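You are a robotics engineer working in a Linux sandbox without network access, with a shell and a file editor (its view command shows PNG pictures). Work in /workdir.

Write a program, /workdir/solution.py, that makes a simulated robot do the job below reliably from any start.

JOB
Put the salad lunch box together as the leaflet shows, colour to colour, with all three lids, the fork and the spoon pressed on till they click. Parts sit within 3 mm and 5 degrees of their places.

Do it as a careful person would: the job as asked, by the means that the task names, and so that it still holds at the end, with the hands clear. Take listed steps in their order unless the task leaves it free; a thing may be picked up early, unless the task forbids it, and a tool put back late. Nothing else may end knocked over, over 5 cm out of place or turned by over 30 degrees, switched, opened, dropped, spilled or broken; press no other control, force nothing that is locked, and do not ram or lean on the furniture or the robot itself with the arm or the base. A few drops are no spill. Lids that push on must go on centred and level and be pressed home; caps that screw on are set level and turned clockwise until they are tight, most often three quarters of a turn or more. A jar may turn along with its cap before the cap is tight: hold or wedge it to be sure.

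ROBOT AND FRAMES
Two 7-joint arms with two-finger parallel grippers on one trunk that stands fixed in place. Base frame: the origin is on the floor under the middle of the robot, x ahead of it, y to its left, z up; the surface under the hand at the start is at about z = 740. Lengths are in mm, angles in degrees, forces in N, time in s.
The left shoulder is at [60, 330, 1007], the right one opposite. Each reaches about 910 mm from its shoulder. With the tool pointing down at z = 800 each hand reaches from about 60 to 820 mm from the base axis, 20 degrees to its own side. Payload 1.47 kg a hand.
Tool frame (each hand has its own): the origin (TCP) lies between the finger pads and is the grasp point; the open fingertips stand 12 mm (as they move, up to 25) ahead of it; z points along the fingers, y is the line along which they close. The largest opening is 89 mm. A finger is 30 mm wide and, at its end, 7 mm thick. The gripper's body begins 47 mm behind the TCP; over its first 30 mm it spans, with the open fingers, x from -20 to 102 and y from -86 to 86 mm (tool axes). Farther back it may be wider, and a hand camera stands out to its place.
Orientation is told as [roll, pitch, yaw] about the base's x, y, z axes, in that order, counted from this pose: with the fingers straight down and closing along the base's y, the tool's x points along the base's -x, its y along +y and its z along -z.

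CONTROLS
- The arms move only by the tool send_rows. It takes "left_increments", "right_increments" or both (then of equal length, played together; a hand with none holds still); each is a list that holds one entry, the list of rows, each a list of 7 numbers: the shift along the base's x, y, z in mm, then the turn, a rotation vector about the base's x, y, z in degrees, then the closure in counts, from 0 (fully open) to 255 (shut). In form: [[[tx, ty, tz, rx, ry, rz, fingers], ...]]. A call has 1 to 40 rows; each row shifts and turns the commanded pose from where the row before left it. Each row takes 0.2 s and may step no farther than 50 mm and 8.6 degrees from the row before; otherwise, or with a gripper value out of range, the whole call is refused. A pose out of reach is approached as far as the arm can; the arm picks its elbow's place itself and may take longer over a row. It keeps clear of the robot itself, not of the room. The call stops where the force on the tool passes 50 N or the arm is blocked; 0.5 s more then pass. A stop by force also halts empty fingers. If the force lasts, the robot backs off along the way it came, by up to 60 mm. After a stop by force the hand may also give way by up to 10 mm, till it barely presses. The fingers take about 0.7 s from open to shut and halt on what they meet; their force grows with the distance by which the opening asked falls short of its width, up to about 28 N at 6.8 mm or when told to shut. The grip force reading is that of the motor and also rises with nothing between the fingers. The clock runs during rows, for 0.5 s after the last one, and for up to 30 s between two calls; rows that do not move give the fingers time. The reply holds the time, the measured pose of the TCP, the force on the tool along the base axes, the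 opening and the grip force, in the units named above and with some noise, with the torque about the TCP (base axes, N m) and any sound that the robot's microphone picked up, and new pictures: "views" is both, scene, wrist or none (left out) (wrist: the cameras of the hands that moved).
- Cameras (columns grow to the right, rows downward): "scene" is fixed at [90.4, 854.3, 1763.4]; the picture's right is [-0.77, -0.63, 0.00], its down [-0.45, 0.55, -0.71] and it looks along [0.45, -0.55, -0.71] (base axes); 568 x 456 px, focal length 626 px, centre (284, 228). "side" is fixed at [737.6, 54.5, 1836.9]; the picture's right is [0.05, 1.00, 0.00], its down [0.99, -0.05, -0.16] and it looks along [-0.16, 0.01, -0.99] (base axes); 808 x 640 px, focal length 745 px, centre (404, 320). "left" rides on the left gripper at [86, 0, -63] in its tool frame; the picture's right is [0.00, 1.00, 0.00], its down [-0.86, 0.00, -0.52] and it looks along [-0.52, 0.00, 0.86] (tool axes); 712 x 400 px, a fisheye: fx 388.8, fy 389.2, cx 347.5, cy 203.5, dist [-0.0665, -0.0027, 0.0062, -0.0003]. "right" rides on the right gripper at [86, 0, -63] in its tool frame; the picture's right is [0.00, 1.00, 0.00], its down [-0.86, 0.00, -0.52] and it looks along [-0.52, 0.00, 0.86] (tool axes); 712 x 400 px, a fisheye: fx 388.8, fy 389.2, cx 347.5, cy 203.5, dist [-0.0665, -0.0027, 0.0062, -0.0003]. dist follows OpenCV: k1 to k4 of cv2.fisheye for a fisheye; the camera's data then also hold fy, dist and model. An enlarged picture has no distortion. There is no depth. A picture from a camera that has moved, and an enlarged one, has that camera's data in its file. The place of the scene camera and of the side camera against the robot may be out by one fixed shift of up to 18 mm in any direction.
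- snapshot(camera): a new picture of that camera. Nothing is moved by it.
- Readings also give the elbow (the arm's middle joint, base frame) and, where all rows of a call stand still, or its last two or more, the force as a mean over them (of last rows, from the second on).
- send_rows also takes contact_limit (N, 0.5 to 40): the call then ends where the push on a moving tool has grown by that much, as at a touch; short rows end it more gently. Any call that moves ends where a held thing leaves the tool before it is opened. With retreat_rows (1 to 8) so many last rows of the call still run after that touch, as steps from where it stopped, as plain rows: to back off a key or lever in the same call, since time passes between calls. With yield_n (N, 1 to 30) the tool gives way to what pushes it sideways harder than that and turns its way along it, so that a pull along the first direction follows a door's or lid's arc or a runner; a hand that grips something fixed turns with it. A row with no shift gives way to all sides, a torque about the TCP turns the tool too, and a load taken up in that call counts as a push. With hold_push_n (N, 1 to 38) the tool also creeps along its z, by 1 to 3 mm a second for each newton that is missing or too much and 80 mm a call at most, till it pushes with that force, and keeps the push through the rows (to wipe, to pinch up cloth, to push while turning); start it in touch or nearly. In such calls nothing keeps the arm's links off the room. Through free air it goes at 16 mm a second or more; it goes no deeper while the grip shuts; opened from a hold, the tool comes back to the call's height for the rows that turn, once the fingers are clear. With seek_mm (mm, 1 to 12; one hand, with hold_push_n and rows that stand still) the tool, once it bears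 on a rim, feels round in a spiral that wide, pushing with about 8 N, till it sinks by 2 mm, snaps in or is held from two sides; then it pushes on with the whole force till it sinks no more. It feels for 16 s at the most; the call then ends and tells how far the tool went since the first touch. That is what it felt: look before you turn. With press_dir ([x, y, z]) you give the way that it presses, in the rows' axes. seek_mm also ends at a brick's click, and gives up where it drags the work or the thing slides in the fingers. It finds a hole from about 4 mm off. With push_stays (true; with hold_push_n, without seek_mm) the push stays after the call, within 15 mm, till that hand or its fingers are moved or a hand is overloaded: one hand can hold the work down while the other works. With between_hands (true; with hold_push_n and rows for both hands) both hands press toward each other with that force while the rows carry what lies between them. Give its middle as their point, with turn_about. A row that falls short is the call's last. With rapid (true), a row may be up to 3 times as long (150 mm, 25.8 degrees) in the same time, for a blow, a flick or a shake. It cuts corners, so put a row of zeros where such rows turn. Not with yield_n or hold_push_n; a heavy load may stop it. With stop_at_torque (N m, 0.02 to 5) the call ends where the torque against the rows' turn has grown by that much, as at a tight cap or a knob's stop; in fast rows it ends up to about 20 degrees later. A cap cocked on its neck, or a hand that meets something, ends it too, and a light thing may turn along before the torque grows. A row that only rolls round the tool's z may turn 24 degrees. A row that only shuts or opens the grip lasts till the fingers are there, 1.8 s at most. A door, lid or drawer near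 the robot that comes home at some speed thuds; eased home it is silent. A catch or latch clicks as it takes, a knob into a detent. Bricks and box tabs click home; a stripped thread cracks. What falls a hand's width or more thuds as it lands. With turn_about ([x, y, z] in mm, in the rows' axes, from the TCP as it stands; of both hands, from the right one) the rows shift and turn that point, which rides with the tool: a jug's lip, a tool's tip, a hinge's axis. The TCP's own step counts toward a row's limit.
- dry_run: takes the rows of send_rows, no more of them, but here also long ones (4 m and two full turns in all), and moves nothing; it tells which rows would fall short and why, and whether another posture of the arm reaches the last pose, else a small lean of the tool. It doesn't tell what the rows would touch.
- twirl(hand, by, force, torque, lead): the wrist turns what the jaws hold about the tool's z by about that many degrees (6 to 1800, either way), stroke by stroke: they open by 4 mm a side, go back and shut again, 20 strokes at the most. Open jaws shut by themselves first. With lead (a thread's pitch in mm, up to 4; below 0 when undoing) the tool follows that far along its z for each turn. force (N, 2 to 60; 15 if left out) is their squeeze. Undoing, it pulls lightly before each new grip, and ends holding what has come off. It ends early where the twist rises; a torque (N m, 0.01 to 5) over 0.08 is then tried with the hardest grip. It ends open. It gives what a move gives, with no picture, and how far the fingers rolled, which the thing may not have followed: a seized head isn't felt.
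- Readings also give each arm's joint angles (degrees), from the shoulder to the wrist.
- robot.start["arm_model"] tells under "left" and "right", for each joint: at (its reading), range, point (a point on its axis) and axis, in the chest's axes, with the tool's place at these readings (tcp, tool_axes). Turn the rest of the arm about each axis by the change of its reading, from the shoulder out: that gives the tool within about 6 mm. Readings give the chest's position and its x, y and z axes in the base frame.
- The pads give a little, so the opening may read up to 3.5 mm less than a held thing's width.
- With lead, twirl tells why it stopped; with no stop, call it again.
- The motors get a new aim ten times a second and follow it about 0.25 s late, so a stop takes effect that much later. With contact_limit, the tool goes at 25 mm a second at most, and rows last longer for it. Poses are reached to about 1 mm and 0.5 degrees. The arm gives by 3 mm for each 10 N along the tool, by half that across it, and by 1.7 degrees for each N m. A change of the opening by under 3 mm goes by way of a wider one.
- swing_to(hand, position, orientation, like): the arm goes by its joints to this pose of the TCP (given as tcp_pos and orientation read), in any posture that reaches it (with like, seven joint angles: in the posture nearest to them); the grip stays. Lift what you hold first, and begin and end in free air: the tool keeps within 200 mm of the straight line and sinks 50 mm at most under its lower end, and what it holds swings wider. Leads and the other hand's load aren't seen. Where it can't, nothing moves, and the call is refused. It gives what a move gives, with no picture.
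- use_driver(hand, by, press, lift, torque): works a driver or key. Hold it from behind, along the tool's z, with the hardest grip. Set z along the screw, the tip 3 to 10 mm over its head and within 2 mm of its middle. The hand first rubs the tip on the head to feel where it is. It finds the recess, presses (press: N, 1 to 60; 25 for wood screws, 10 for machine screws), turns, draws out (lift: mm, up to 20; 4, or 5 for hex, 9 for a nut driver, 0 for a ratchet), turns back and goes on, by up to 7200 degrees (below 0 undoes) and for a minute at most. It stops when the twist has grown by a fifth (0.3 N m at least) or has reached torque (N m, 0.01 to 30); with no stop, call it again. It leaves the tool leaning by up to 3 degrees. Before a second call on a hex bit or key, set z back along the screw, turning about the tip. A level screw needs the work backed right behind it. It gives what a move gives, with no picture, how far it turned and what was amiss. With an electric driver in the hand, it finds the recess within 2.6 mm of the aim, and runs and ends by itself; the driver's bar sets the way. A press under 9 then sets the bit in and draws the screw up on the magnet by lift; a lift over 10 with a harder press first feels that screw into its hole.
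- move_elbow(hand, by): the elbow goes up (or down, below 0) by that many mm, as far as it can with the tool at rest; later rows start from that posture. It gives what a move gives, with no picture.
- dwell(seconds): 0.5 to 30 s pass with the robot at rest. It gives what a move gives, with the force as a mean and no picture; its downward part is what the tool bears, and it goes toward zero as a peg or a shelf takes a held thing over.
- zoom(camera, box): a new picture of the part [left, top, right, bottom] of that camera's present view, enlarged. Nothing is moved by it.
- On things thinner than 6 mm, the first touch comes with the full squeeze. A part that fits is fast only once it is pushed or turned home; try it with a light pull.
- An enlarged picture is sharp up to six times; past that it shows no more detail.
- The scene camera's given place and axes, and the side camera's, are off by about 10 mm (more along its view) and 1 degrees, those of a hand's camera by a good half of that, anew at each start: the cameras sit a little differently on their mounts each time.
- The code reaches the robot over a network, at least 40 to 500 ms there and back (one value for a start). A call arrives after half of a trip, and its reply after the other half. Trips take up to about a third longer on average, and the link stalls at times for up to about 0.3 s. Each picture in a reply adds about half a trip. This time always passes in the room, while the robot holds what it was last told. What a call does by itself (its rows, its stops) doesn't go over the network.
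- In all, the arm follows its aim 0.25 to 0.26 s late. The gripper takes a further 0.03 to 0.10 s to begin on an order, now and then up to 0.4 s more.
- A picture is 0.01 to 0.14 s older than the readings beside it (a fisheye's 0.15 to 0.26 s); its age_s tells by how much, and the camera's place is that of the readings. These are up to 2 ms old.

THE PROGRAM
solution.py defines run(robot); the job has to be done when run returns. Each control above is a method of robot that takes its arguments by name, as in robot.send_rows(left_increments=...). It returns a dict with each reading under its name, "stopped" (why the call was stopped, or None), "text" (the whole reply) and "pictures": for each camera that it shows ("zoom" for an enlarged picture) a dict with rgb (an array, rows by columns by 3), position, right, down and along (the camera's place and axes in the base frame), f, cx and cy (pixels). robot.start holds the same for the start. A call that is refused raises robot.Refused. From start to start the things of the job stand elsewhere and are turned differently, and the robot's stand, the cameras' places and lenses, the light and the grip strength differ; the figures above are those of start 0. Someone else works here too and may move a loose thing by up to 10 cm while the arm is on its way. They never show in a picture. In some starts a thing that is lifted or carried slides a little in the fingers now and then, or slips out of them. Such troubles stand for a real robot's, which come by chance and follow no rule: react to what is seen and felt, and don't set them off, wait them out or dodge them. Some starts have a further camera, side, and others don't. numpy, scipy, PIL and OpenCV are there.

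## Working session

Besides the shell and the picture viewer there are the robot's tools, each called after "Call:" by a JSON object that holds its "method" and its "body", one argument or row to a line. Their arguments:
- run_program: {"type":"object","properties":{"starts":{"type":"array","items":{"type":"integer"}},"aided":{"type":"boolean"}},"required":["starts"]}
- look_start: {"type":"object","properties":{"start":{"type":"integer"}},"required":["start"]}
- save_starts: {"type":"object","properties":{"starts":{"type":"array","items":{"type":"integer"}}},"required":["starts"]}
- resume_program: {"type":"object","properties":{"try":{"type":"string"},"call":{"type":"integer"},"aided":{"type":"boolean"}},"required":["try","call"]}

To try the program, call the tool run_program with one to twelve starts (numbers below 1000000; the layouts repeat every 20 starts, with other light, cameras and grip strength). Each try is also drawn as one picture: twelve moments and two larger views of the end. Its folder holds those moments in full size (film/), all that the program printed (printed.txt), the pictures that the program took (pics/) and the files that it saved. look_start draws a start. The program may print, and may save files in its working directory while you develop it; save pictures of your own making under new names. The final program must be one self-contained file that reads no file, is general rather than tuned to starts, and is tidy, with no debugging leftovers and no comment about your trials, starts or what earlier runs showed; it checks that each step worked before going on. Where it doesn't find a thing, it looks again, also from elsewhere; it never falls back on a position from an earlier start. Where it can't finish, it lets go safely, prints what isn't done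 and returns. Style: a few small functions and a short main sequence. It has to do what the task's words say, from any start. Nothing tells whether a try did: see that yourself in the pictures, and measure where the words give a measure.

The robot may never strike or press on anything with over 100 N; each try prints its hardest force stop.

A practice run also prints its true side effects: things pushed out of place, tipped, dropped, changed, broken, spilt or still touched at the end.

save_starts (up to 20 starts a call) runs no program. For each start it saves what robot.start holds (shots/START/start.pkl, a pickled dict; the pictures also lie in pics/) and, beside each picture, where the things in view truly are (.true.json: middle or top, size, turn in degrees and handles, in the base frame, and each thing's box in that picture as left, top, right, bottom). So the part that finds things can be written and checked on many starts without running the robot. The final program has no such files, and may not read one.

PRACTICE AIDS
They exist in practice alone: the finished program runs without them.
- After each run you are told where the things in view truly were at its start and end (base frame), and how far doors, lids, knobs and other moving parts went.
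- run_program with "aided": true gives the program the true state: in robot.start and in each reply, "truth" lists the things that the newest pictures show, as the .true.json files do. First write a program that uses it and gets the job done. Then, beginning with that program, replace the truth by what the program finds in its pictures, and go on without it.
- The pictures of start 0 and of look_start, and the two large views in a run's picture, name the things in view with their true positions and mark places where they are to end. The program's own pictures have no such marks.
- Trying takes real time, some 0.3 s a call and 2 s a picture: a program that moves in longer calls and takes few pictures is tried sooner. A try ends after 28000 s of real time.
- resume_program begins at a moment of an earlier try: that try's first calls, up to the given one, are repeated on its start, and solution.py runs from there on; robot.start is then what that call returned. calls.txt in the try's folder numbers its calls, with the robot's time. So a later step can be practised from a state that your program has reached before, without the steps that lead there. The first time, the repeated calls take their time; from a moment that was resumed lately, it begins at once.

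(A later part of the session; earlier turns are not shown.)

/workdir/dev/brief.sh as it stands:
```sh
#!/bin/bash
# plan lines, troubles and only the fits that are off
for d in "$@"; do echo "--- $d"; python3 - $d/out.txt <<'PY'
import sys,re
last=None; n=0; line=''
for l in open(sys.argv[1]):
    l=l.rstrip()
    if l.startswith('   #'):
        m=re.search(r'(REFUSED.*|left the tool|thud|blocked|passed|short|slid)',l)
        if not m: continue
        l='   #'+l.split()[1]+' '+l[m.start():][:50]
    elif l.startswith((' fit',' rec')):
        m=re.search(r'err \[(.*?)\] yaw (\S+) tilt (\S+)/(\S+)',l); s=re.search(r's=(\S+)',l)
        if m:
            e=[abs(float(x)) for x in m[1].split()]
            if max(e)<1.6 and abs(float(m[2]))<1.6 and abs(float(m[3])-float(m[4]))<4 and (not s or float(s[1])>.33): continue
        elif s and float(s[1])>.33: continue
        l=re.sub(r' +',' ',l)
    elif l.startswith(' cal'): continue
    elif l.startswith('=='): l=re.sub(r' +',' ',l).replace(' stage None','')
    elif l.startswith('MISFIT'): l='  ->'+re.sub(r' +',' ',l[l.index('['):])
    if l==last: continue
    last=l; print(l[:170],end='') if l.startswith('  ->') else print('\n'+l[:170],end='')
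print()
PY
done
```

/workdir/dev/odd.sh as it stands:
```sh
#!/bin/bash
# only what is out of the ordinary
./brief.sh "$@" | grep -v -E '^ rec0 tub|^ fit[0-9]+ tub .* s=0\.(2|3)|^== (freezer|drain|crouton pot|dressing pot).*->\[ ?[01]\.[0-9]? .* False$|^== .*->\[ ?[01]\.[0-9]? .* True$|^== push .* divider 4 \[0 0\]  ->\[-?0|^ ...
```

Call:
{"method": "run_program", "body": {
  "starts": [121,122,125,126,127,129,130,131,133,134,138,139],
  "aided": true
}}

```text
start 121: the program ran to its end; ended at 1039 s after 659 calls; force stops 0; side effects: none; picture: runs/022_start121/film.png
truly, at the start (base frame, mm): freezer pack middle [702.0, 282.0, 761.0], turned 0.0 degrees; freezer pack middle [644.0, 366.0, 761.0], turned 161.0 degrees; drain grid middle [445.0, 333.0, 765.0], turned 103.0 degrees; long divider middle [679.0, -50.0, 778.0], turned -90.0 degrees; short divider middle [667.0, 477.0, 778.0], turned 0.0 degrees; dressing pot middle [546.0, 507.0, 774.0], turned -35.0 degrees; crouton pot middle [393.0, 148.0, 762.0], turned 64.0 degrees; dressing lid middle [384.0, -51.0, 747.0], turned -84.0 degrees; crouton lid middle [542.0, 169.0, 759.0], turned 75.0 degrees; lunch box lid middle [642.0, -208.0, 767.0], turned 0.0 degrees; lunch fork middle [479.0, 149.0, 764.0], turned -90.0 degrees; lunch spoon middle [479.0, -31.0, 764.0], turned -90.0 degrees; lunch board middle [617.0, 112.0, 759.0], turned -90.0 degrees
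truly, at the end (base frame, mm): freezer pack middle [643.0, 154.0, 765.0], turned -90.0 degrees; freezer pack middle [710.0, 154.0, 765.0], turned 90.0 degrees; drain grid middle [677.0, 154.0, 787.0], turned -90.0 degrees; long divider middle [678.0, 82.0, 782.0], turned -90.0 degrees; short divider middle [678.0, 44.0, 782.0], turned 179.0 degrees; dressing pot middle [638.0, 44.0, 778.0], turned -102.0 degrees; crouton pot middle [717.0, 44.0, 778.0], turned -67.0 degrees; dressing lid middle [638.0, 44.0, 797.0], turned -75.0 degrees; crouton lid middle [717.0, 44.0, 797.0], turned 54.0 degrees; lunch box lid middle [678.0, 111.0, 827.0], turned -90.0 degrees; lunch fork middle [631.0, 104.0, 833.0], turned -90.0 degrees; lunch spoon middle [723.0, 104.0, 833.0], turned -90.0 degrees; red striped towel middle [605.0, 732.0, 759.0], its own corners [[580.0, 819.0, 753.0], [514.0, 699.0, 741.0], [592.0, 623.0, 742.0], [779.0, 771.0, 742.0]], 31% lying open; green napkin middle [350.0, 783.0, 760.0], its own corners [[371.0, 768.0, 740.0], [333.0, 662.0, 741.0], [396.0, 743.0, 751.0], [332.0, 927.0, 741.0]], 18% lying open

start 122: the program ran to its end; ended at 1063 s after 611 calls; force stops 0; side effects: none; picture: runs/022_start122/film.png
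truly, at the start (base frame, mm): freezer pack middle [702.0, 282.0, 761.0], turned 0.0 degrees; freezer pack middle [702.0, 364.0, 761.0], turned 0.0 degrees; drain grid middle [539.0, 474.0, 765.0], turned -19.0 degrees; long divider middle [679.0, -50.0, 778.0], turned -90.0 degrees; short divider middle [667.0, 477.0, 778.0], turned 0.0 degrees; dressing pot middle [710.0, 432.0, 774.0], turned -167.0 degrees; crouton pot middle [428.0, 159.0, 762.0], turned -81.0 degrees; dressing lid middle [388.0, 43.0, 747.0], turned -38.0 degrees; crouton lid middle [484.0, 293.0, 759.0], turned 159.0 degrees; lunch box lid middle [623.0, -281.0, 767.0], turned 146.0 degrees; lunch fork middle [479.0, 149.0, 764.0], turned -90.0 degrees; lunch spoon middle [479.0, -31.0, 764.0], turned -90.0 degrees; lunch board middle [617.0, 112.0, 759.0], turned -90.0 degrees; lunch tub middle [677.0, 112.0, 785.0], turned -90.0 degrees
truly, at the end (base frame, mm): freezer pack middle [644.0, 152.0, 765.0], turned -90.0 degrees; freezer pack middle [712.0, 153.0, 765.0], turned -90.0 degrees; drain grid middle [679.0, 154.0, 787.0], turned -90.0 degrees; long divider middle [678.0, 83.0, 782.0], turned -90.0 degrees; short divider middle [678.0, 45.0, 782.0], turned -180.0 degrees; dressing pot middle [638.0, 44.0, 778.0], turned 146.0 degrees; crouton pot middle [718.0, 44.0, 778.0], turned 19.0 degrees; dressing lid middle [638.0, 44.0, 797.0], turned -42.0 degrees; crouton lid middle [718.0, 44.0, 797.0], turned -167.0 degrees; lunch box lid middle [678.0, 111.0, 827.0], turned -90.0 degrees; lunch fork middle [632.0, 104.0, 833.0], turned -90.0 degrees; lunch spoon middle [724.0, 104.0, 833.0], turned -90.0 degrees; red striped towel middle [605.0, 732.0, 759.0], its own corners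 [[580.0, 819.0, 753.0], [514.0, 699.0, 741.0], [592.0, 623.0, 742.0], [779.0, 771.0, 742.0]], 31% lying open; green napkin middle [350.0, 783.0, 760.0], its own corners [[371.0, 768.0, 740.0], [333.0, 662.0, 741.0], [396.0, 743.0, 751.0], [332.0, 927.0, 741.0]], 18% lying open

start 125: the program ran to its end; ended at 1014 s after 607 calls; force stops 0; side effects: none; picture: runs/022_start125/film.png
truly, at the start (base frame, mm): freezer pack middle [702.0, 132.0, 761.0], turned 0.0 degrees; freezer pack middle [736.0, 249.0, 761.0], turned 78.0 degrees; drain grid middle [488.0, 284.0, 765.0], turned -49.0 degrees; long divider middle [679.0, -200.0, 778.0], turned -90.0 degrees; short divider middle [667.0, 327.0, 778.0], turned 0.0 degrees; dressing pot middle [545.0, -134.0, 774.0], turned 112.0 degrees; crouton pot middle [551.0, 72.0, 774.0], turned 7.0 degrees; dressing lid middle [417.0, -155.0, 747.0], turned -178.0 degrees; crouton lid middle [390.0, 51.0, 747.0], turned 109.0 degrees; lunch box lid middle [641.0, -444.0, 767.0], turned 170.0 degrees; lunch fork middle [479.0, -1.0, 764.0], turned -90.0 degrees; lunch spoon middle [479.0, -181.0, 764.0], turned -90.0 degrees; lunch board middle [617.0, -38.0, 759.0], turned -90.0 degrees; lunch tub middle [677.0, -38.0, 785.0], turned -90.0 degrees
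truly, at the end (base frame, mm): freezer pack middle [711.0, 4.0, 765.0], turned -90.0 degrees; freezer pack middle [645.0, 3.0, 765.0], turned -90.0 degrees; drain grid middle [677.0, 5.0, 787.0], turned -90.0 degrees; long divider middle [678.0, -67.0, 782.0], turned -90.0 degrees; short divider middle [678.0, -105.0, 782.0], turned -1.0 degrees; dressing pot middle [638.0, -105.0, 778.0], turned 142.0 degrees; crouton pot middle [718.0, -105.0, 778.0], turned -10.0 degrees; dressing lid middle [638.0, -105.0, 797.0], turned -143.0 degrees; crouton lid middle [718.0, -105.0, 797.0], turned 104.0 degrees; lunch box lid middle [678.0, -38.0, 827.0], turned -90.0 degrees; lunch fork middle [632.0, -45.0, 833.0], turned -90.0 degrees; lunch spoon middle [724.0, -45.0, 833.0], turned -90.0 degrees; red striped towel middle [605.0, 582.0, 759.0], its own corners [[580.0, 669.0, 753.0], [514.0, 549.0, 741.0], [592.0, 473.0, 742.0], [778.0, 621.0, 742.0]], 31% lying open; green napkin middle [350.0, 633.0, 760.0], its own corners [[371.0, 618.0, 740.0], [333.0, 512.0, 741.0], [396.0, 593.0, 751.0], [332.0, 777.0, 741.0]], 18% lying open

start 126: the program ran to its end; ended at 1265 s after 729 calls; force stops 0; side effects: none; picture: runs/022_start126/film.png
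truly, at the start (base frame, mm): freezer pack middle [752.0, 282.0, 761.0], turned 0.0 degrees; freezer pack middle [752.0, 364.0, 761.0], turned 0.0 degrees; drain grid middle [592.0, 479.0, 765.0], turned 69.0 degrees; long divider middle [729.0, -53.0, 778.0], turned -90.0 degrees; short divider middle [717.0, 477.0, 778.0], turned 0.0 degrees; dressing pot middle [484.0, 293.0, 768.0], turned 68.0 degrees; crouton pot middle [444.0, 193.0, 762.0], turned 7.0 degrees; dressing lid middle [592.0, 97.0, 759.0], turned -90.0 degrees; crouton lid middle [592.0, 12.0, 759.0], turned -90.0 degrees; lunch box lid middle [707.0, -224.0, 767.0], turned 68.0 degrees; lunch fork middle [529.0, 149.0, 764.0], turned -90.0 degrees; lunch spoon middle [529.0, -31.0, 764.0], turned -90.0 degrees
truly, at the end (base frame, mm): freezer pack middle [762.0, 155.0, 765.0], turned -89.0 degrees; freezer pack middle [696.0, 153.0, 765.0], turned -90.0 degrees; drain grid middle [729.0, 154.0, 787.0], turned -90.0 degrees; long divider middle [729.0, 83.0, 782.0], turned -90.0 degrees; short divider middle [729.0, 45.0, 782.0], turned -180.0 degrees; dressing pot middle [690.0, 43.0, 778.0], turned -69.0 degrees; crouton pot middle [770.0, 44.0, 778.0], turned 94.0 degrees; dressing lid middle [690.0, 43.0, 797.0], turned -115.0 degrees; crouton lid middle [770.0, 44.0, 797.0], turned -103.0 degrees; lunch box lid middle [730.0, 111.0, 827.0], turned -90.0 degrees; lunch fork middle [684.0, 104.0, 833.0], turned -89.0 degrees; lunch spoon middle [776.0, 104.0, 833.0], turned -90.0 degrees; red striped towel middle [655.0, 731.0, 759.0], its own corners [[630.0, 819.0, 753.0], [564.0, 699.0, 741.0], [642.0, 623.0, 742.0], [829.0, 771.0, 742.0]], 31% lying open; green napkin middle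 [400.0, 783.0, 760.0], its own corners [[421.0, 768.0, 740.0], [383.0, 662.0, 741.0], [446.0, 743.0, 751.0], [382.0, 927.0, 741.0]], 18% lying open

start 127: the program ran to its end; ended at 1146 s after 731 calls; force stops 0; side effects: none; picture: runs/022_start127/film.png
truly, at the start (base frame, mm): freezer pack middle [722.0, 292.0, 761.0], turned -87.0 degrees; freezer pack middle [643.0, 544.0, 761.0], turned -118.0 degrees; drain grid middle [512.0, 376.0, 765.0], turned -87.0 degrees; long divider middle [729.0, -49.0, 778.0], turned -90.0 degrees; short divider middle [717.0, 477.0, 778.0], turned 0.0 degrees; dressing pot middle [473.0, 253.0, 762.0], turned -105.0 degrees; crouton pot middle [606.0, 87.0, 774.0], turned 10.0 degrees; dressing lid middle [471.0, 136.0, 747.0], turned 67.0 degrees; crouton lid middle [455.0, -11.0, 747.0], turned -7.0 degrees; lunch box lid middle [621.0, -265.0, 767.0], turned -86.0 degrees; lunch fork middle [529.0, 149.0, 764.0], turned -90.0 degrees; lunch spoon middle [529.0, -30.0, 764.0], turned -90.0 degrees; lunch board middle [667.0, 112.0, 759.0], turned -90.0 degrees; lunch tub middle [727.0, 112.0, 785.0], turned -90.0 degrees
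truly, at the end (base frame, mm): freezer pack middle [762.0, 153.0, 765.0], turned -90.0 degrees; freezer pack middle [694.0, 153.0, 765.0], turned 90.0 degrees; drain grid middle [730.0, 156.0, 787.0], turned 90.0 degrees; long divider middle [728.0, 83.0, 782.0], turned -90.0 degrees; short divider middle [728.0, 45.0, 782.0], turned -180.0 degrees; dressing pot middle [689.0, 44.0, 778.0], turned -139.0 degrees; crouton pot middle [768.0, 45.0, 778.0], turned 5.0 degrees; dressing lid middle [689.0, 44.0, 797.0], turned 34.0 degrees; crouton lid middle [768.0, 45.0, 797.0], turned 54.0 degrees; lunch box lid middle [729.0, 112.0, 827.0], turned -90.0 degrees; lunch fork middle [683.0, 104.0, 833.0], turned -90.0 degrees; lunch spoon middle [775.0, 104.0, 833.0], turned -90.0 degrees; red striped towel middle [655.0, 732.0, 759.0], its own corners [[629.0, 819.0, 753.0], [564.0, 699.0, 741.0], [642.0, 623.0, 742.0], [828.0, 772.0, 742.0]], 31% lying open; green napkin middle [399.0, 783.0, 760.0], its own corners [[421.0, 768.0, 740.0], [383.0, 663.0, 741.0], [446.0, 743.0, 751.0], [382.0, 927.0, 741.0]], 18% lying open

start 129: the program ran to its end; ended at 1169 s after 677 calls; force stops 0; side effects: none; picture: runs/022_start129/film.png
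truly, at the start (base frame, mm): freezer pack middle [752.0, 182.0, 761.0], turned 0.0 degrees; freezer pack middle [752.0, 264.0, 761.0], turned 0.0 degrees; drain grid middle [526.0, 324.0, 765.0], turned -10.0 degrees; long divider middle [729.0, -150.0, 778.0], turned -90.0 degrees; short divider middle [717.0, 377.0, 778.0], turned 0.0 degrees; dressing pot middle [660.0, 323.0, 774.0], turned 177.0 degrees; crouton pot middle [724.0, -208.0, 774.0], turned -60.0 degrees; dressing lid middle [478.0, 184.0, 753.0], turned 163.0 degrees; crouton lid middle [435.0, -39.0, 747.0], turned 140.0 degrees; lunch box lid middle [697.0, -390.0, 767.0], turned 12.0 degrees; lunch fork middle [529.0, 49.0, 764.0], turned -90.0 degrees; lunch spoon middle [529.0, -131.0, 764.0], turned -90.0 degrees
truly, at the end (base frame, mm): freezer pack middle [695.0, 52.0, 765.0], turned -90.0 degrees; freezer pack middle [761.0, 52.0, 765.0], turned -90.0 degrees; drain grid middle [728.0, 53.0, 787.0], turned -90.0 degrees; long divider middle [728.0, -18.0, 782.0], turned -90.0 degrees; short divider middle [728.0, -56.0, 782.0], turned 179.0 degrees; dressing pot middle [688.0, -57.0, 778.0], turned 157.0 degrees; crouton pot middle [767.0, -57.0, 778.0], turned -29.0 degrees; dressing lid middle [688.0, -57.0, 797.0], turned -102.0 degrees; crouton lid middle [767.0, -57.0, 797.0], turned 95.0 degrees; lunch box lid middle [728.0, 11.0, 827.0], turned -90.0 degrees; lunch fork middle [682.0, 3.0, 833.0], turned -90.0 degrees; lunch spoon middle [774.0, 3.0, 833.0], turned -90.0 degrees; red striped towel middle [655.0, 631.0, 759.0], its own corners [[630.0, 719.0, 753.0], [564.0, 599.0, 741.0], [642.0, 523.0, 742.0], [828.0, 671.0, 742.0]], 31% lying open; green napkin middle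 [400.0, 683.0, 760.0], its own corners [[421.0, 668.0, 740.0], [383.0, 562.0, 741.0], [446.0, 643.0, 751.0], [382.0, 827.0, 741.0]], 18% lying open

start 130: the program ran to its end; ended at 1237 s after 675 calls; force stops 0; side effects: none; picture: runs/022_start130/film.png
truly, at the start (base frame, mm): freezer pack middle [702.0, 282.0, 761.0], turned 0.0 degrees; freezer pack middle [725.0, 459.0, 761.0], turned 105.0 degrees; drain grid middle [434.0, 318.0, 763.0], turned 172.0 degrees; long divider middle [679.0, -50.0, 778.0], turned -90.0 degrees; short divider middle [667.0, 477.0, 778.0], turned 0.0 degrees; dressing pot middle [590.0, 531.0, 774.0], turned -152.0 degrees; crouton pot middle [415.0, 198.0, 762.0], turned -176.0 degrees; dressing lid middle [549.0, 308.0, 759.0], turned -4.0 degrees; crouton lid middle [408.0, 0.0, 747.0], turned 120.0 degrees; lunch box lid middle [632.0, -286.0, 767.0], turned -140.0 degrees; lunch fork middle [479.0, 149.0, 764.0], turned -90.0 degrees; lunch spoon middle [479.0, -31.0, 764.0], turned -90.0 degrees; lunch board middle [617.0, 112.0, 759.0], turned -90.0 degrees; lunch tub middle [677.0, 112.0, 785.0], turned -90.0 degrees
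truly, at the end (base frame, mm): freezer pack middle [712.0, 153.0, 765.0], turned -90.0 degrees; freezer pack middle [643.0, 154.0, 765.0], turned 90.0 degrees; drain grid middle [677.0, 154.0, 787.0], turned 90.0 degrees; long divider middle [678.0, 83.0, 782.0], turned -90.0 degrees; short divider middle [678.0, 45.0, 782.0], turned 180.0 degrees; dressing pot middle [638.0, 44.0, 778.0], turned 140.0 degrees; crouton pot middle [717.0, 44.0, 778.0], turned -83.0 degrees; dressing lid middle [638.0, 44.0, 797.0], turned -45.0 degrees; crouton lid middle [717.0, 44.0, 797.0], turned 101.0 degrees; lunch box lid middle [678.0, 111.0, 827.0], turned -90.0 degrees; lunch fork middle [632.0, 104.0, 833.0], turned -90.0 degrees; lunch spoon middle [724.0, 104.0, 833.0], turned -90.0 degrees; red striped towel middle [605.0, 732.0, 759.0], its own corners [[580.0, 819.0, 753.0], [514.0, 699.0, 741.0], [592.0, 623.0, 742.0], [779.0, 771.0, 742.0]], 31% lying open; green napkin middle [350.0, 783.0, 760.0], its own corners [[371.0, 768.0, 740.0], [333.0, 662.0, 741.0], [396.0, 743.0, 751.0], [332.0, 927.0, 741.0]], 18% lying open

start 131: the program ran to its end; ended at 1163 s after 723 calls; force stops 0; side effects: none; picture: runs/022_start131/film.png
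truly, at the start (base frame, mm): freezer pack middle [490.0, 229.0, 759.0], turned -9.0 degrees; freezer pack middle [764.0, 302.0, 761.0], turned -92.0 degrees; drain grid middle [554.0, 343.0, 765.0], turned -94.0 degrees; long divider middle [729.0, -150.0, 778.0], turned -90.0 degrees; short divider middle [717.0, 377.0, 778.0], turned 0.0 degrees; dressing pot middle [634.0, 188.0, 774.0], turned -65.0 degrees; crouton pot middle [596.0, -221.0, 774.0], turned 123.0 degrees; dressing lid middle [460.0, -198.0, 747.0], turned -29.0 degrees; crouton lid middle [439.0, -42.0, 747.0], turned 93.0 degrees; lunch box lid middle [727.0, -393.0, 767.0], turned -80.0 degrees; lunch fork middle [529.0, 49.0, 764.0], turned -90.0 degrees; lunch spoon middle [529.0, -131.0, 764.0], turned -90.0 degrees
truly, at the end (base frame, mm): freezer pack middle [759.0, 53.0, 765.0], turned 89.0 degrees; freezer pack middle [694.0, 55.0, 765.0], turned -91.0 degrees; drain grid middle [728.0, 56.0, 787.0], turned 89.0 degrees; long divider middle [725.0, -17.0, 782.0], turned -91.0 degrees; short divider middle [725.0, -55.0, 782.0], turned 180.0 degrees; dressing pot middle [685.0, -55.0, 778.0], turned -80.0 degrees; crouton pot middle [765.0, -56.0, 778.0], turned 150.0 degrees; dressing lid middle [685.0, -55.0, 797.0], turned -4.0 degrees; crouton lid middle [765.0, -56.0, 797.0], turned 59.0 degrees; lunch box lid middle [726.0, 12.0, 827.0], turned -91.0 degrees; lunch fork middle [680.0, 5.0, 833.0], turned -91.0 degrees; lunch spoon middle [772.0, 4.0, 833.0], turned -91.0 degrees; red striped towel middle [655.0, 631.0, 759.0], its own corners [[630.0, 719.0, 753.0], [564.0, 599.0, 741.0], [642.0, 523.0, 742.0], [828.0, 671.0, 742.0]], 31% lying open; green napkin middle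 [400.0, 683.0, 760.0], its own corners [[421.0, 668.0, 740.0], [383.0, 562.0, 741.0], [446.0, 643.0, 751.0], [382.0, 827.0, 741.0]], 18% lying open

start 133: the program ran to its end; ended at 1045 s after 676 calls; force stops 0; side effects: none; picture: runs/022_start133/film.png
truly, at the start (base frame, mm): freezer pack middle [752.0, 132.0, 761.0], turned 0.0 degrees; freezer pack middle [733.0, 223.0, 761.0], turned -14.0 degrees; drain grid middle [570.0, 286.0, 765.0], turned 38.0 degrees; long divider middle [729.0, -199.0, 778.0], turned -90.0 degrees; short divider middle [717.0, 327.0, 778.0], turned 0.0 degrees; dressing pot middle [606.0, 133.0, 774.0], turned 25.0 degrees; crouton pot middle [450.0, 45.0, 762.0], turned -61.0 degrees; dressing lid middle [452.0, -54.0, 747.0], turned -138.0 degrees; crouton lid middle [592.0, -389.0, 759.0], turned 153.0 degrees; lunch box lid middle [725.0, -369.0, 767.0], turned 91.0 degrees; lunch fork middle [529.0, -1.0, 764.0], turned -90.0 degrees; lunch spoon middle [529.0, -180.0, 764.0], turned -90.0 degrees; lunch board middle [667.0, -38.0, 759.0], turned -90.0 degrees; lunch tub middle [727.0, -38.0, 785.0], turned -90.0 degrees
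truly, at the end (base frame, mm): freezer pack middle [695.0, 4.0, 765.0], turned -90.0 degrees; freezer pack middle [761.0, 5.0, 765.0], turned -90.0 degrees; drain grid middle [729.0, 5.0, 787.0], turned -90.0 degrees; long divider middle [728.0, -66.0, 782.0], turned -90.0 degrees; short divider middle [728.0, -105.0, 782.0], turned 0.0 degrees; dressing pot middle [688.0, -105.0, 778.0], turned 12.0 degrees; crouton pot middle [768.0, -105.0, 778.0], turned -56.0 degrees; dressing lid middle [688.0, -105.0, 797.0], turned -127.0 degrees; crouton lid middle [768.0, -105.0, 797.0], turned -158.0 degrees; lunch box lid middle [728.0, -37.0, 827.0], turned -90.0 degrees; lunch fork middle [682.0, -45.0, 833.0], turned -90.0 degrees; lunch spoon middle [774.0, -45.0, 833.0], turned -90.0 degrees; red striped towel middle [655.0, 582.0, 759.0], its own corners [[629.0, 669.0, 753.0], [564.0, 549.0, 741.0], [642.0, 473.0, 742.0], [828.0, 622.0, 742.0]], 31% lying open; green napkin middle [399.0, 633.0, 760.0], its own corners [[421.0, 618.0, 740.0], [383.0, 513.0, 741.0], [446.0, 593.0, 751.0], [382.0, 777.0, 741.0]], 18% lying open

start 134: the program ran to its end; ended at 1190 s after 691 calls; force stops 0; side effects: none; picture: runs/022_start134/film.png
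truly, at the start (base frame, mm): freezer pack middle [692.0, 325.0, 761.0], turned 177.0 degrees; freezer pack middle [638.0, 417.0, 761.0], turned -19.0 degrees; drain grid middle [494.0, 512.0, 765.0], turned -170.0 degrees; long divider middle [679.0, 0.0, 778.0], turned -90.0 degrees; short divider middle [667.0, 527.0, 778.0], turned 0.0 degrees; dressing pot middle [548.0, -33.0, 774.0], turned -169.0 degrees; crouton pot middle [400.0, 238.0, 762.0], turned 32.0 degrees; dressing lid middle [545.0, 73.0, 759.0], turned 173.0 degrees; crouton lid middle [544.0, 304.0, 759.0], turned -117.0 degrees; lunch box lid middle [623.0, -224.0, 767.0], turned 109.0 degrees; lunch fork middle [479.0, 199.0, 764.0], turned -90.0 degrees; lunch spoon middle [479.0, 19.0, 764.0], turned -90.0 degrees; lunch board middle [617.0, 162.0, 759.0], turned -90.0 degrees; lunch tub middle [677.0, 162.0, 785.0], turned -90.0 degrees
truly, at the end (base frame, mm): freezer pack middle [644.0, 205.0, 765.0], turned 90.0 degrees; freezer pack middle [711.0, 204.0, 765.0], turned -90.0 degrees; drain grid middle [677.0, 205.0, 787.0], turned 90.0 degrees; long divider middle [678.0, 133.0, 782.0], turned -90.0 degrees; short divider middle [678.0, 95.0, 782.0], turned 179.0 degrees; dressing pot middle [638.0, 95.0, 778.0], turned -147.0 degrees; crouton pot middle [717.0, 94.0, 778.0], turned -85.0 degrees; dressing lid middle [638.0, 95.0, 797.0], turned 155.0 degrees; crouton lid middle [717.0, 94.0, 797.0], turned -157.0 degrees; lunch box lid middle [678.0, 162.0, 827.0], turned -90.0 degrees; lunch fork middle [632.0, 155.0, 833.0], turned -90.0 degrees; lunch spoon middle [724.0, 155.0, 833.0], turned -90.0 degrees; red striped towel middle [605.0, 782.0, 759.0], its own corners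 [[580.0, 869.0, 753.0], [514.0, 749.0, 741.0], [592.0, 673.0, 742.0], [779.0, 821.0, 742.0]], 31% lying open; green napkin middle [350.0, 833.0, 760.0], its own corners [[371.0, 818.0, 740.0], [333.0, 712.0, 741.0], [396.0, 793.0, 751.0], [332.0, 977.0, 741.0]], 18% lying open

start 138: the program ran to its end; ended at 1246 s after 836 calls; force stops 0; side effects: none; picture: runs/022_start138/film.png
truly, at the start (base frame, mm): freezer pack middle [702.0, 232.0, 761.0], turned 0.0 degrees; freezer pack middle [730.0, 425.0, 761.0], turned -82.0 degrees; drain grid middle [516.0, 439.0, 765.0], turned 132.0 degrees; long divider middle [679.0, -100.0, 778.0], turned -90.0 degrees; short divider middle [667.0, 427.0, 778.0], turned 0.0 degrees; dressing pot middle [384.0, 137.0, 762.0], turned -103.0 degrees; crouton pot middle [551.0, -114.0, 774.0], turned 10.0 degrees; dressing lid middle [539.0, 266.0, 759.0], turned 47.0 degrees; crouton lid middle [398.0, 50.0, 747.0], turned -167.0 degrees; lunch box lid middle [605.0, -303.0, 767.0], turned 144.0 degrees; lunch fork middle [479.0, 99.0, 764.0], turned -90.0 degrees; lunch spoon middle [479.0, -81.0, 764.0], turned -90.0 degrees; lunch board middle [617.0, 62.0, 759.0], turned -90.0 degrees; lunch tub middle [677.0, 62.0, 785.0], turned -90.0 degrees
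truly, at the end (base frame, mm): freezer pack middle [711.0, 104.0, 765.0], turned -90.0 degrees; freezer pack middle [645.0, 104.0, 765.0], turned 90.0 degrees; drain grid middle [677.0, 105.0, 787.0], turned 90.0 degrees; long divider middle [677.0, 33.0, 782.0], turned -90.0 degrees; short divider middle [677.0, -5.0, 782.0], turned 180.0 degrees; dressing pot middle [637.0, -5.0, 778.0], turned -107.0 degrees; crouton pot middle [717.0, -6.0, 778.0], turned 23.0 degrees; dressing lid middle [637.0, -5.0, 797.0], turned 3.0 degrees; crouton lid middle [717.0, -6.0, 797.0], turned -170.0 degrees; lunch box lid middle [677.0, 62.0, 827.0], turned -90.0 degrees; lunch fork middle [631.0, 54.0, 833.0], turned -90.0 degrees; lunch spoon middle [723.0, 54.0, 833.0], turned -90.0 degrees; red striped towel middle [605.0, 682.0, 759.0], its own corners [[580.0, 769.0, 753.0], [514.0, 649.0, 741.0], [592.0, 573.0, 742.0], [778.0, 721.0, 742.0]], 31% lying open; green napkin middle [350.0, 733.0, 760.0], its own corners [[371.0, 718.0, 740.0], [333.0, 612.0, 741.0], [396.0, 693.0, 751.0], [332.0, 877.0, 741.0]], 18% lying open

start 139: the program ran to its end; ended at 1126 s after 681 calls; force stops 0; side effects: none; picture: runs/022_start139/film.png
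truly, at the start (base frame, mm): freezer pack middle [634.0, 215.0, 761.0], turned -179.0 degrees; freezer pack middle [671.0, 299.0, 761.0], turned -161.0 degrees; drain grid middle [477.0, 395.0, 765.0], turned 70.0 degrees; long divider middle [679.0, -100.0, 778.0], turned -90.0 degrees; short divider middle [667.0, 427.0, 778.0], turned 0.0 degrees; dressing pot middle [401.0, 206.0, 761.0], turned -84.0 degrees; crouton pot middle [540.0, 77.0, 774.0], turned -32.0 degrees; dressing lid middle [401.0, 133.0, 747.0], turned 162.0 degrees; crouton lid middle [406.0, -81.0, 747.0], turned -67.0 degrees; lunch box lid middle [598.0, -326.0, 767.0], turned 162.0 degrees; lunch fork middle [479.0, 99.0, 764.0], turned -90.0 degrees; lunch spoon middle [479.0, -81.0, 764.0], turned -90.0 degrees; lunch board middle [617.0, 62.0, 759.0], turned -90.0 degrees; lunch tub middle [677.0, 62.0, 785.0], turned -90.0 degrees
truly, at the end (base frame, mm): freezer pack middle [644.0, 103.0, 765.0], turned 90.0 degrees; freezer pack middle [710.0, 104.0, 765.0], turned 90.0 degrees; drain grid middle [678.0, 105.0, 787.0], turned -90.0 degrees; long divider middle [678.0, 33.0, 782.0], turned -90.0 degrees; short divider middle [677.0, -6.0, 782.0], turned -180.0 degrees; dressing pot middle [638.0, -6.0, 778.0], turned 167.0 degrees; crouton pot middle [718.0, -5.0, 778.0], turned -52.0 degrees; dressing lid middle [638.0, -6.0, 797.0], turned 146.0 degrees; crouton lid middle [718.0, -5.0, 797.0], turned -77.0 degrees; lunch box lid middle [678.0, 62.0, 827.0], turned -90.0 degrees; lunch fork middle [632.0, 54.0, 833.0], turned -90.0 degrees; lunch spoon middle [724.0, 54.0, 833.0], turned -90.0 degrees; red striped towel middle [605.0, 682.0, 759.0], its own corners [[580.0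, 769.0, 753.0], [514.0, 649.0, 741.0], [592.0, 573.0, 742.0], [778.0, 721.0, 742.0]], 31% lying open; green napkin middle [350.0, 733.0, 760.0], its own corners [[371.0, 718.0, 740.0], [333.0, 612.0, 741.0], [396.0, 693.0, 751.0], [332.0, 877.0, 741.0]], 18% lying open
```

```bash
cd /workdir/dev; ./odd.sh ../runs/022_start* | cut -c1-130
```

```text
--- ../runs/022_start121
== long divider right cost 11 lean 20 put [0. 0. 0. 0.]
 rec67 short divider [663. 477. 752. 4. -0. 90.] err [-2. -0.2 -0.1] yaw -0.0 tilt 4.4/0 0.3s
== short divider left cost 26 lean 10 put [ 12. 0. 0. 180.]
== box lid left cost 68 lean 30 put [0. 0. 0. 0.]
   #509 left the tool; the commanded pose is now the measu
the box lid is not in the hand
== box lid left cost 68 lean 30 put [0. 0. 0. 0.]
 fit81 tub v[120, 121, 122] s=0.19 d=[ 0.2 -0.1 0. -0. -0. 0. ] err [ 0.3 0.4 -0.5] yaw 0.0 tilt 0.0/0  ->[0.5 0.7 0. ] True
== spoon left cost 20 lean 0 put [0. 4. 0. 0.]
 fit86 box lid v[128, 129] s=0.31 d=[-0.1 0.3 -0. 0. 0. 0.1] err [0.4 0.2 0.2] yaw 0.1 tilt 0.0/0  ->[ 0.2 -1.4 0.2] True
--- ../runs/022_start122
== long divider right cost 11 lean 20 put [0. 0. 0. 0.]
 rec67 short divider [662. 477. 752. 5. -0. 90.] err [-2.3 0.1 -0.1] yaw -0.2 tilt 5.0/0 0.3s
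== short divider left cost 26 lean 10 put [ 12. 0. 0. 180.]
== box lid right cost 20 lean 30 put [0. 0. 0. 0.]
== fork left cost 8 lean 0 put [0. 0. 0. 0.]
--- ../runs/022_start125
 rec2 freezer pack [735. 248. 753. -7. 1. 78.] err [-1.7 -0.4 0.8] yaw -0.2 tilt 6.5/0 0.2s
== push freezer pack 5 [-34.6 -20. ]  ->[-0.0]
== long divider right cost 4 lean 0 put [0. 0. 0. 0.]
== short divider left cost 36 lean 30 put [ 12. 0. 0. 180.]
== box lid right cost 6 lean 10 put [0. 0. 0. 0.]
 fit76 box lid v[116, 117] s=0.31 d=[ 0.2 -0. 0.5 0. -0.1 -0. ] err [ 0.3 0. -0.3] yaw 0.0 tilt 0.3/1
 rec87 fork [478. -1. 758. -1. 1. -90.] err [-0.5 0. -1.7] yaw -0.0 tilt 1.3/0 0.3s
== fork right cost 7 lean 0 put [0. 0. 0. 0.]
 fit91 box lid v[136, 137] s=0.33 d=[-0.2 0.3 0. 0. 0. 0. ] err [-0.6 -0. 0.3] yaw 0.1 tilt 0.0/0  ->[ 0.1 -1.5 0.1] True
--- ../runs/022_start126
== freezer pack left cost 28 lean 10 put [ 4. 10. 0. 180.]
   #107 left the tool; the commanded pose is now the measu
the freezer pack is not in the hand
== long divider right cost 17 lean 30 put [0. 0. 0. 0.]
   #438 thud
the long divider is not in the hand
== long divider right cost 17 lean 30 put [0. 0. 0. 0.]
 fit69 long divider v[107] s=0.59 d=[-0. -1.6 -0. 0. 0. -0.2] err [-0.4 -4.2 0.9] yaw -0.1 tilt 0.0/8
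 fit70 long divider v[108] s=0.54 d=[ 0. 0.9 0. 0.5 -0. 0.1] err [-0.3 -3.5 1. ] yaw -0.0 tilt 0.5/8
 rec73 short divider [713. 476. 752. 4. 0. 90.] err [-2. -0.9 -0.1] yaw 0.0 tilt 4.1/0 0.2s
== short divider left cost 34 lean 20 put [ 12. 0. 0. 180.]
== set down box lid right lean 30 [ 408. -239. 740. 0. 0. -90.]
== box lid right cost 49 lean 50 put [0. 0. 0. 0.]
== spoon left cost 32 lean 10 put [1. 8. 0. 0.]  ->[ 0.3 -0.5 0.1] False
== fork left cost 8 lean 0 put [0. 0. 0. 0.]
--- ../runs/022_start127
 rec9 short divider [719. 477. 750. -2. 0. 90.] err [ 1.1 -0.3 -2.2] yaw 0.0 tilt 1.9/0 0.3s
== crouton lid left cost 24 lean 20 put [ 0. 0. 0. -45.]
 fit50 crouton lid v[78] s=0.04 d=[-5.4 -3.6 0. -0. -0. -0.1] err [ 41.7 -40.1 0.2] yaw 0.0 tilt 0.1/0
the crouton lid is no longer where it was
== long divider right cost 18 lean 30 put [0. 0. 0. 0.]
 rec72 short divider [713. 477. 752. 4. 0. 90.] err [-2. 0. 0.2] yaw -0.1 tilt 4.1/0 0.3s
== short divider left cost 34 lean 20 put [ 12. 0. 0. 180.]
== box lid right cost 38 lean 50 put [0. 0. 0. 0.]
   #530 thud
the box lid is not in the hand
== box lid right cost 38 lean 50 put [0. 0. 0. 0.]
   #553 thud
the box lid is not in the hand
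== box lid right cost 38 lean 50 put [0. 0. 0. 0.]
   #576 left the tool; the commanded pose is now the measu
the box lid is not in the hand
== box lid right cost 38 lean 50 put [0. 0. 0. 0.]
 fit92 tub v[137, 138, 139] s=0.19 d=[-0. 0.1 0. 0. -0. 0.1] err [-0.5 0.2 -0.5] yaw 0.1 tilt 0.0/0  ->[0.3 0.3 0.1] True
== spoon left cost 32 lean 10 put [1. 8. 0. 0.]  ->[0.4 0.4 0. ] False
 rec102 fork [529. 150. 758. -1. 0. -90.] err [-0.3 -0.5 -2. ] yaw 0.2 tilt 0.9/0 0.3s
== fork left cost 8 lean 0 put [0. 0. 0. 0.]
--- ../runs/022_start129
 rec12 fork [529. 48. 758. -1. -1. -90.] err [-0.3 -0.6 -1.8] yaw 0.1 tilt 1.5/0 0.6s
== long divider right cost 10 lean 20 put [0. 0. 0. 0.]
== short divider left cost 45 lean 40 put [ 12. 0. 0. 180.]
== push short divider 4 [0 0]  ->[-1.0]
== set down box lid right lean 0 [ 408. -389. 740. 0. 0. -90.]
== box lid right cost 27 lean 40 put [0. 0. 0. 0.]
== spoon left cost 41 lean 30 put [1. 8. 0. 0.]  ->[ 0.3 -0.3 0.1] False
== fork left cost 11 lean 10 put [0. 0. 0. 0.]
--- ../runs/022_start130
 rec2 freezer pack [725. 460. 751. -1. -4. 105.] err [ 0.1 -0. -1. ] yaw 0.4 tilt 4.1/0 0.3s
== freezer pack left cost 32 lean 0 put [ 8. -5. 0. 180.]
   #157 thud | stopped in row 12 (left hand): the held thi
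the freezer pack is not in the hand
== freezer pack left cost 20 lean 0 put [ 8. -5. 0. 180.]
 fit25 freezer pack v[43] s=0.32 d=[ 0.4 -0.5 0.2 0. 0. -0. ] err [-0.9 -0.2 0.3] yaw 0.2 tilt 0.0/0  ->[1.1 0.2 0.1] False
== crouton lid left cost 11 lean 10 put [ 0. 0. 0. -45.]
 fit54 crouton lid v[84, 85] s=0.60 d=[-0.8 -0.2 0.4 -0. 0.2 -0. ] err [-0.5 -0.4 1.6] yaw 0.0 tilt 0.2/0  ->[0.3 0.2 0. ] True
== long divider right cost 11 lean 20 put [0. 0. 0. 0.]
 rec70 short divider [663. 476. 752. 5. 0. 90.] err [-2. -0.4 0.1] yaw -0.1 tilt 5.0/0 0.4s
== short divider left cost 26 lean 10 put [ 12. 0. 0. 180.]
 fit73 short divider v[111, 112] s=0.58 d=[ 2.3 -0.2 1.1 -0.1 -0.9 -0.1] err [-0.5 -2. 0.9] yaw -0.1 tilt 1.0/0
== box lid right cost 20 lean 30 put [0. 0. 0. 0.]
== fork left cost 8 lean 0 put [0. 0. 0. 0.]
--- ../runs/022_start131
 rec12 fork [528. 50. 758. -2. -1. -90.] err [-0.5 0.7 -1.8] yaw 0.2 tilt 1.8/0 0.9s
== push freezer pack 5 [-10.4 -38.6]  ->[-6.5]
== long divider right cost 10 lean 20 put [0. 0. 0. 0.]
 rec74 short divider [714. 377. 753. 3. -1. 90.] err [-1.6 -0.1 0.5] yaw 0.0 tilt 3.5/0 0.3s
== short divider left cost 45 lean 40 put [ 12. 0. 0. 180.]
== set down box lid right lean 0 [ 408. -389. 740. 0. 0. -91.]
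== box lid right cost 26 lean 40 put [0. 0. 0. 0.]
== spoon left cost 41 lean 30 put [1. 8. 0. 0.]  ->[ 0.3 -0. 0.1] False
--- ../runs/022_start133
 rec6 crouton lid [ 766. -106. 747. 0. 1. 119.] err [174.1 283.2 -4.5] yaw 0.0 tilt 1.0/0 1.8s
 rec9 short divider [725. 327. 752. -9. 0. 90.] err [ 4.2 -0.2 -0.2] yaw -0.1 tilt 9.1/0 0.7s
 rec11 spoon [ 528. -181. 758. -0. -2. -90.] err [-0.6 -0.5 -1.9] yaw 0.3 tilt 2.0/0 0.6s
 rec12 fork [529. -1. 757. -1. 0. -90.] err [-0.3 0.5 -2.6] yaw -0.1 tilt 0.9/0 0.7s
 rec48 crouton lid None 1.2s
 rec49 crouton lid None 0.4s
 rec50 crouton lid None 1.3s
== long divider right cost 7 lean 10 put [0. 0. 0. 0.]
== short divider left cost 56 lean 50 put [ 12. 0. 0. 180.]
== box lid right cost 19 lean 20 put [0. 0. 0. 0.]
== spoon right cost 35 lean 30 put [1. 8. 0. 0.]
 fit85 spoon v[137] s=0.52 d=[ 0.3 -0.3 0.1 0. -0.1 -0.1] err [-0.2 -1.6 -0.5] yaw -0.1 tilt 0.0/0  ->[0.7 0.1 0.1] False
== fork right cost 11 lean 10 put [0. 0. 0. 0.]
--- ../runs/022_start134
== push freezer pack 5 [-20. 34.6]  ->[-0.1]
== freezer pack left cost 18 lean 0 put [ 8. -5. 0. 180.]
   #172 left the tool; the commanded pose is now the measu
the freezer pack is not in the hand
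== long divider left cost 13 lean 10 put [0. 0. 0. 0.]
== short divider left cost 25 lean 0 put [ 15. 0. 0. 180.]
== box lid right cost 28 lean 40 put [0. 0. 0. 0.]
 fit82 tub v[123, 124, 125] s=0.19 d=[ 0.3 0.3 0. -0. 0. -0. ] err [ 0.1 -0. -0.3] yaw -0.0 tilt 0.0/0  ->[0.7 0.7 0.1] True
== fork left cost 8 lean 0 put [0. 0. 0. 0.]
--- ../runs/022_start138
== push freezer pack 5 [-10.4 38.6]  ->[0.1]
== long divider right cost 8 lean 10 put [0. 0. 0. 0.]
the long divider is not in the hand
 rec72 long divider None 0.1s
 rec73 long divider [ 678. -121. 763. -11. -0. 180.] PLATE [([678.0, -121.0, 761.0], 90.0, 102)] 0.3s
the long divider is not in the hand
 rec76 long divider None 0.8s
 rec77 long divider [ 678. -129. 760. -6. -5. 176.] PLATE [([678.0, -129.0, 759.0], 134.0, 94)] 0.7s
 rec78 long divider None 0.1s
 rec79 long divider [ 678. -129. 760. -5. -5. 176.] PLATE [([678.0, -129.0, 759.0], 134.0, 94)] 0.3s
== long divider left cost 37 lean 0 put [0. 0. 0. 0.]
== short divider left cost 28 lean 10 put [ 12. 0. 0. 180.]
== box lid right cost 15 lean 20 put [0. 0. 0. 0.]
 rec108 fork [479. 100. 758. -1. 1. -90.] err [ 0.1 0.7 -1.6] yaw -0.1 tilt 1.2/0 0.3s
== fork left cost 8 lean 0 put [0. 0. 0. 0.]
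--- ../runs/022_start139
== push freezer pack 5 [ 0. 40.]  ->[-0.1]
== set down dressing pot right lean 60 [420. 212. 740. 0. 0. 60.]
== long divider right cost 8 lean 10 put [0. 0. 0. 0.]
== short divider left cost 28 lean 10 put [ 12. 0. 0. 180.]
== box lid right cost 14 lean 20 put [0. 0. 0. 0.]
== fork left cost 8 lean 0 put [0. 0. 0. 0.]
```

```bash
cd /workdir/runs; for d in 022_start*; do grep -H -E 'thud|left the tool' $d/out.txt | sed -E 's/ F \[.*\] w / w /; s/ q \[[^]]*\]//; s/out.txt://' | cut -c1-170; done; grep -n -B8 'long divider is not in' 022_start138/out.txt | sed -E 's/ F \[.*\] w / w /; s/ q \[[^]]*\]//' | cut -c1-150; python3 - <<'EOF'
import pickle
r=pickle.load(open('022_start138/rec.pkl','rb'))
print([t for t in r['views'][-1]['truth'] if 'divider' in t['name']])
EOF
```

```text
022_start121/   # 509 send l 821.8 [635.0, -208.5, 896.7] [0.1, 30.0, -179.8] w 0.0 22.8  stopped in row 9 (left hand): the held thing left the tool; the commanded pose i
022_start126/   # 107 send l 191.2 [747.6, 284.4, 893.7] [0.2, 10.5, 179.9] w 0.2 15.9  stopped in row 9 (left hand): the held thing left the tool; the commanded pose is 
022_start126/   # 438 send r 738.7 [723.2, -54.6, 917.3] [-1.2, 30.2, 179.4] w 0.0 16.0  heard: thud
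022_start127/   # 530 send r 840.6 [621.2, -273.5, 902.4] [-0.1, 49.9, -85.9] w 0.0 17.4  heard: thud
022_start127/   # 553 send r 875.9 [620.4, -271.5, 902.4] [0.4, 49.8, -85.6] w 0.0 18.1  heard: thud
022_start127/   # 576 send r 911.2 [621.5, -271.6, 901.5] [0.2, 50.0, -85.8] w 0.0 18.0  stopped in row 9 (right hand): the held thing left the tool; the commanded pose i
022_start130/   # 157 send l 296.2 [646.8, 176.3, 891.1] [5.0, 0.1, 90.4] w 0.0 19.2  heard: thud | stopped in row 12 (left hand): the held thing left the tool; the comma
022_start134/   # 172 send l 320.5 [674.2, 360.0, 891.6] [0.0, 0.3, 176.3] w 0.1 11.8  stopped in row 9 (left hand): the held thing left the tool; the commanded pose is n
470-   # 488 send r 731.8 [676.3, -97.1, 837.5] [-0.7, 9.8, 179.7] w 30.2 0.0 {'contact_limit': 5} 
471- fit71 long divider v[107] s=0.55 d=[-0.  -0.1 -0.  -0.   0.   0. ] err [0.3 2.2 0.3] yaw -0.1 tilt 0.6/3
472-   # 490 send r 733.2 [677.5, -97.8, 835.0] [-0.7, 9.8, 179.7] w 30.2 0.0  
473-   # 491 send r 736.1 [678.3, -96.5, 806.1] [-0.7, 9.8, 179.7] w 30.2 0.1 {'contact_limit': 4} 
474-   # 492 send r 737.3 [678.9, -100.7, 806.0] [-0.4, 10.4, 179.7] w 9.3 21.1  
475-   # 493 send r 739.6 [677.8, -96.8, 913.5] [-0.5, 10.2, 179.7] w 0.1 15.6  
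476-   # 494 send r 740.8 [677.8, -96.7, 913.5] [-0.5, 10.2, 179.7] w 14.0 0.1  
477-   # 495 send r 742.4 [678.1, -98.1, 941.0] [-0.5, 10.2, 179.7] w 14.0 0.1  
478:the long divider is not in the hand
--
494-   # 512 send r 763.4 [746.4, -126.4, 820.0] [-13.9, 39.2, 171.1] w 74.0 0.1 {'contact_limit': 5} 
495- fit75 long divider v[112] s=0.69 d=[ 0.  -0.1  0.3 -0.  -0.1 -0. ] PLATE [([678.0, -121.0, 761.0], 90.0, 102)]
496-   # 514 send r 766.5 [745.1, -126.7, 791.1] [-14.2, 39.5, 170.9] w 74.0 0.1 {'contact_limit': 4} 
497-   # 515 send r 767.7 [744.9, -126.7, 791.3] [-14.2, 39.5, 170.9] w 57.2 0.2  
498-   # 516 send r 768.9 [744.7, -126.8, 791.1] [-14.1, 39.5, 170.9] w 56.9 0.0 {'contact_limit': 1.5} stopped in row 3 (right hand): LIMIT
499-   # 517 send r 770.7 [744.9, -126.8, 790.7] [-14.5, 39.3, 171.0] w 0.1 16.5  
500-   # 518 send r 772.1 [745.1, -127.2, 791.2] [-14.1, 39.6, 171.0] w 57.1 0.3  
501-   # 519 send r 774.6 [745.5, -124.7, 938.7] [-14.1, 39.6, 171.0] w 57.1 0.1  
502:the long divider is not in the hand
[{'name': 'long divider', 'centre': [677.0, 33.0, 782.0], 'size': [9.0, 153.0, 52.0], 'yaw': -90.0, 'tilt': 0, 'foot_top_z': [756.0, 808.0]}, {'name': 'short divider', 'centre': [677.0, -5.0, 782.0], 'size': [3.0, 78.0, 52.0], 'yaw': 180.0, 'tilt': 0, 'foot_top_z': [756.0, 808.0]}]
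```

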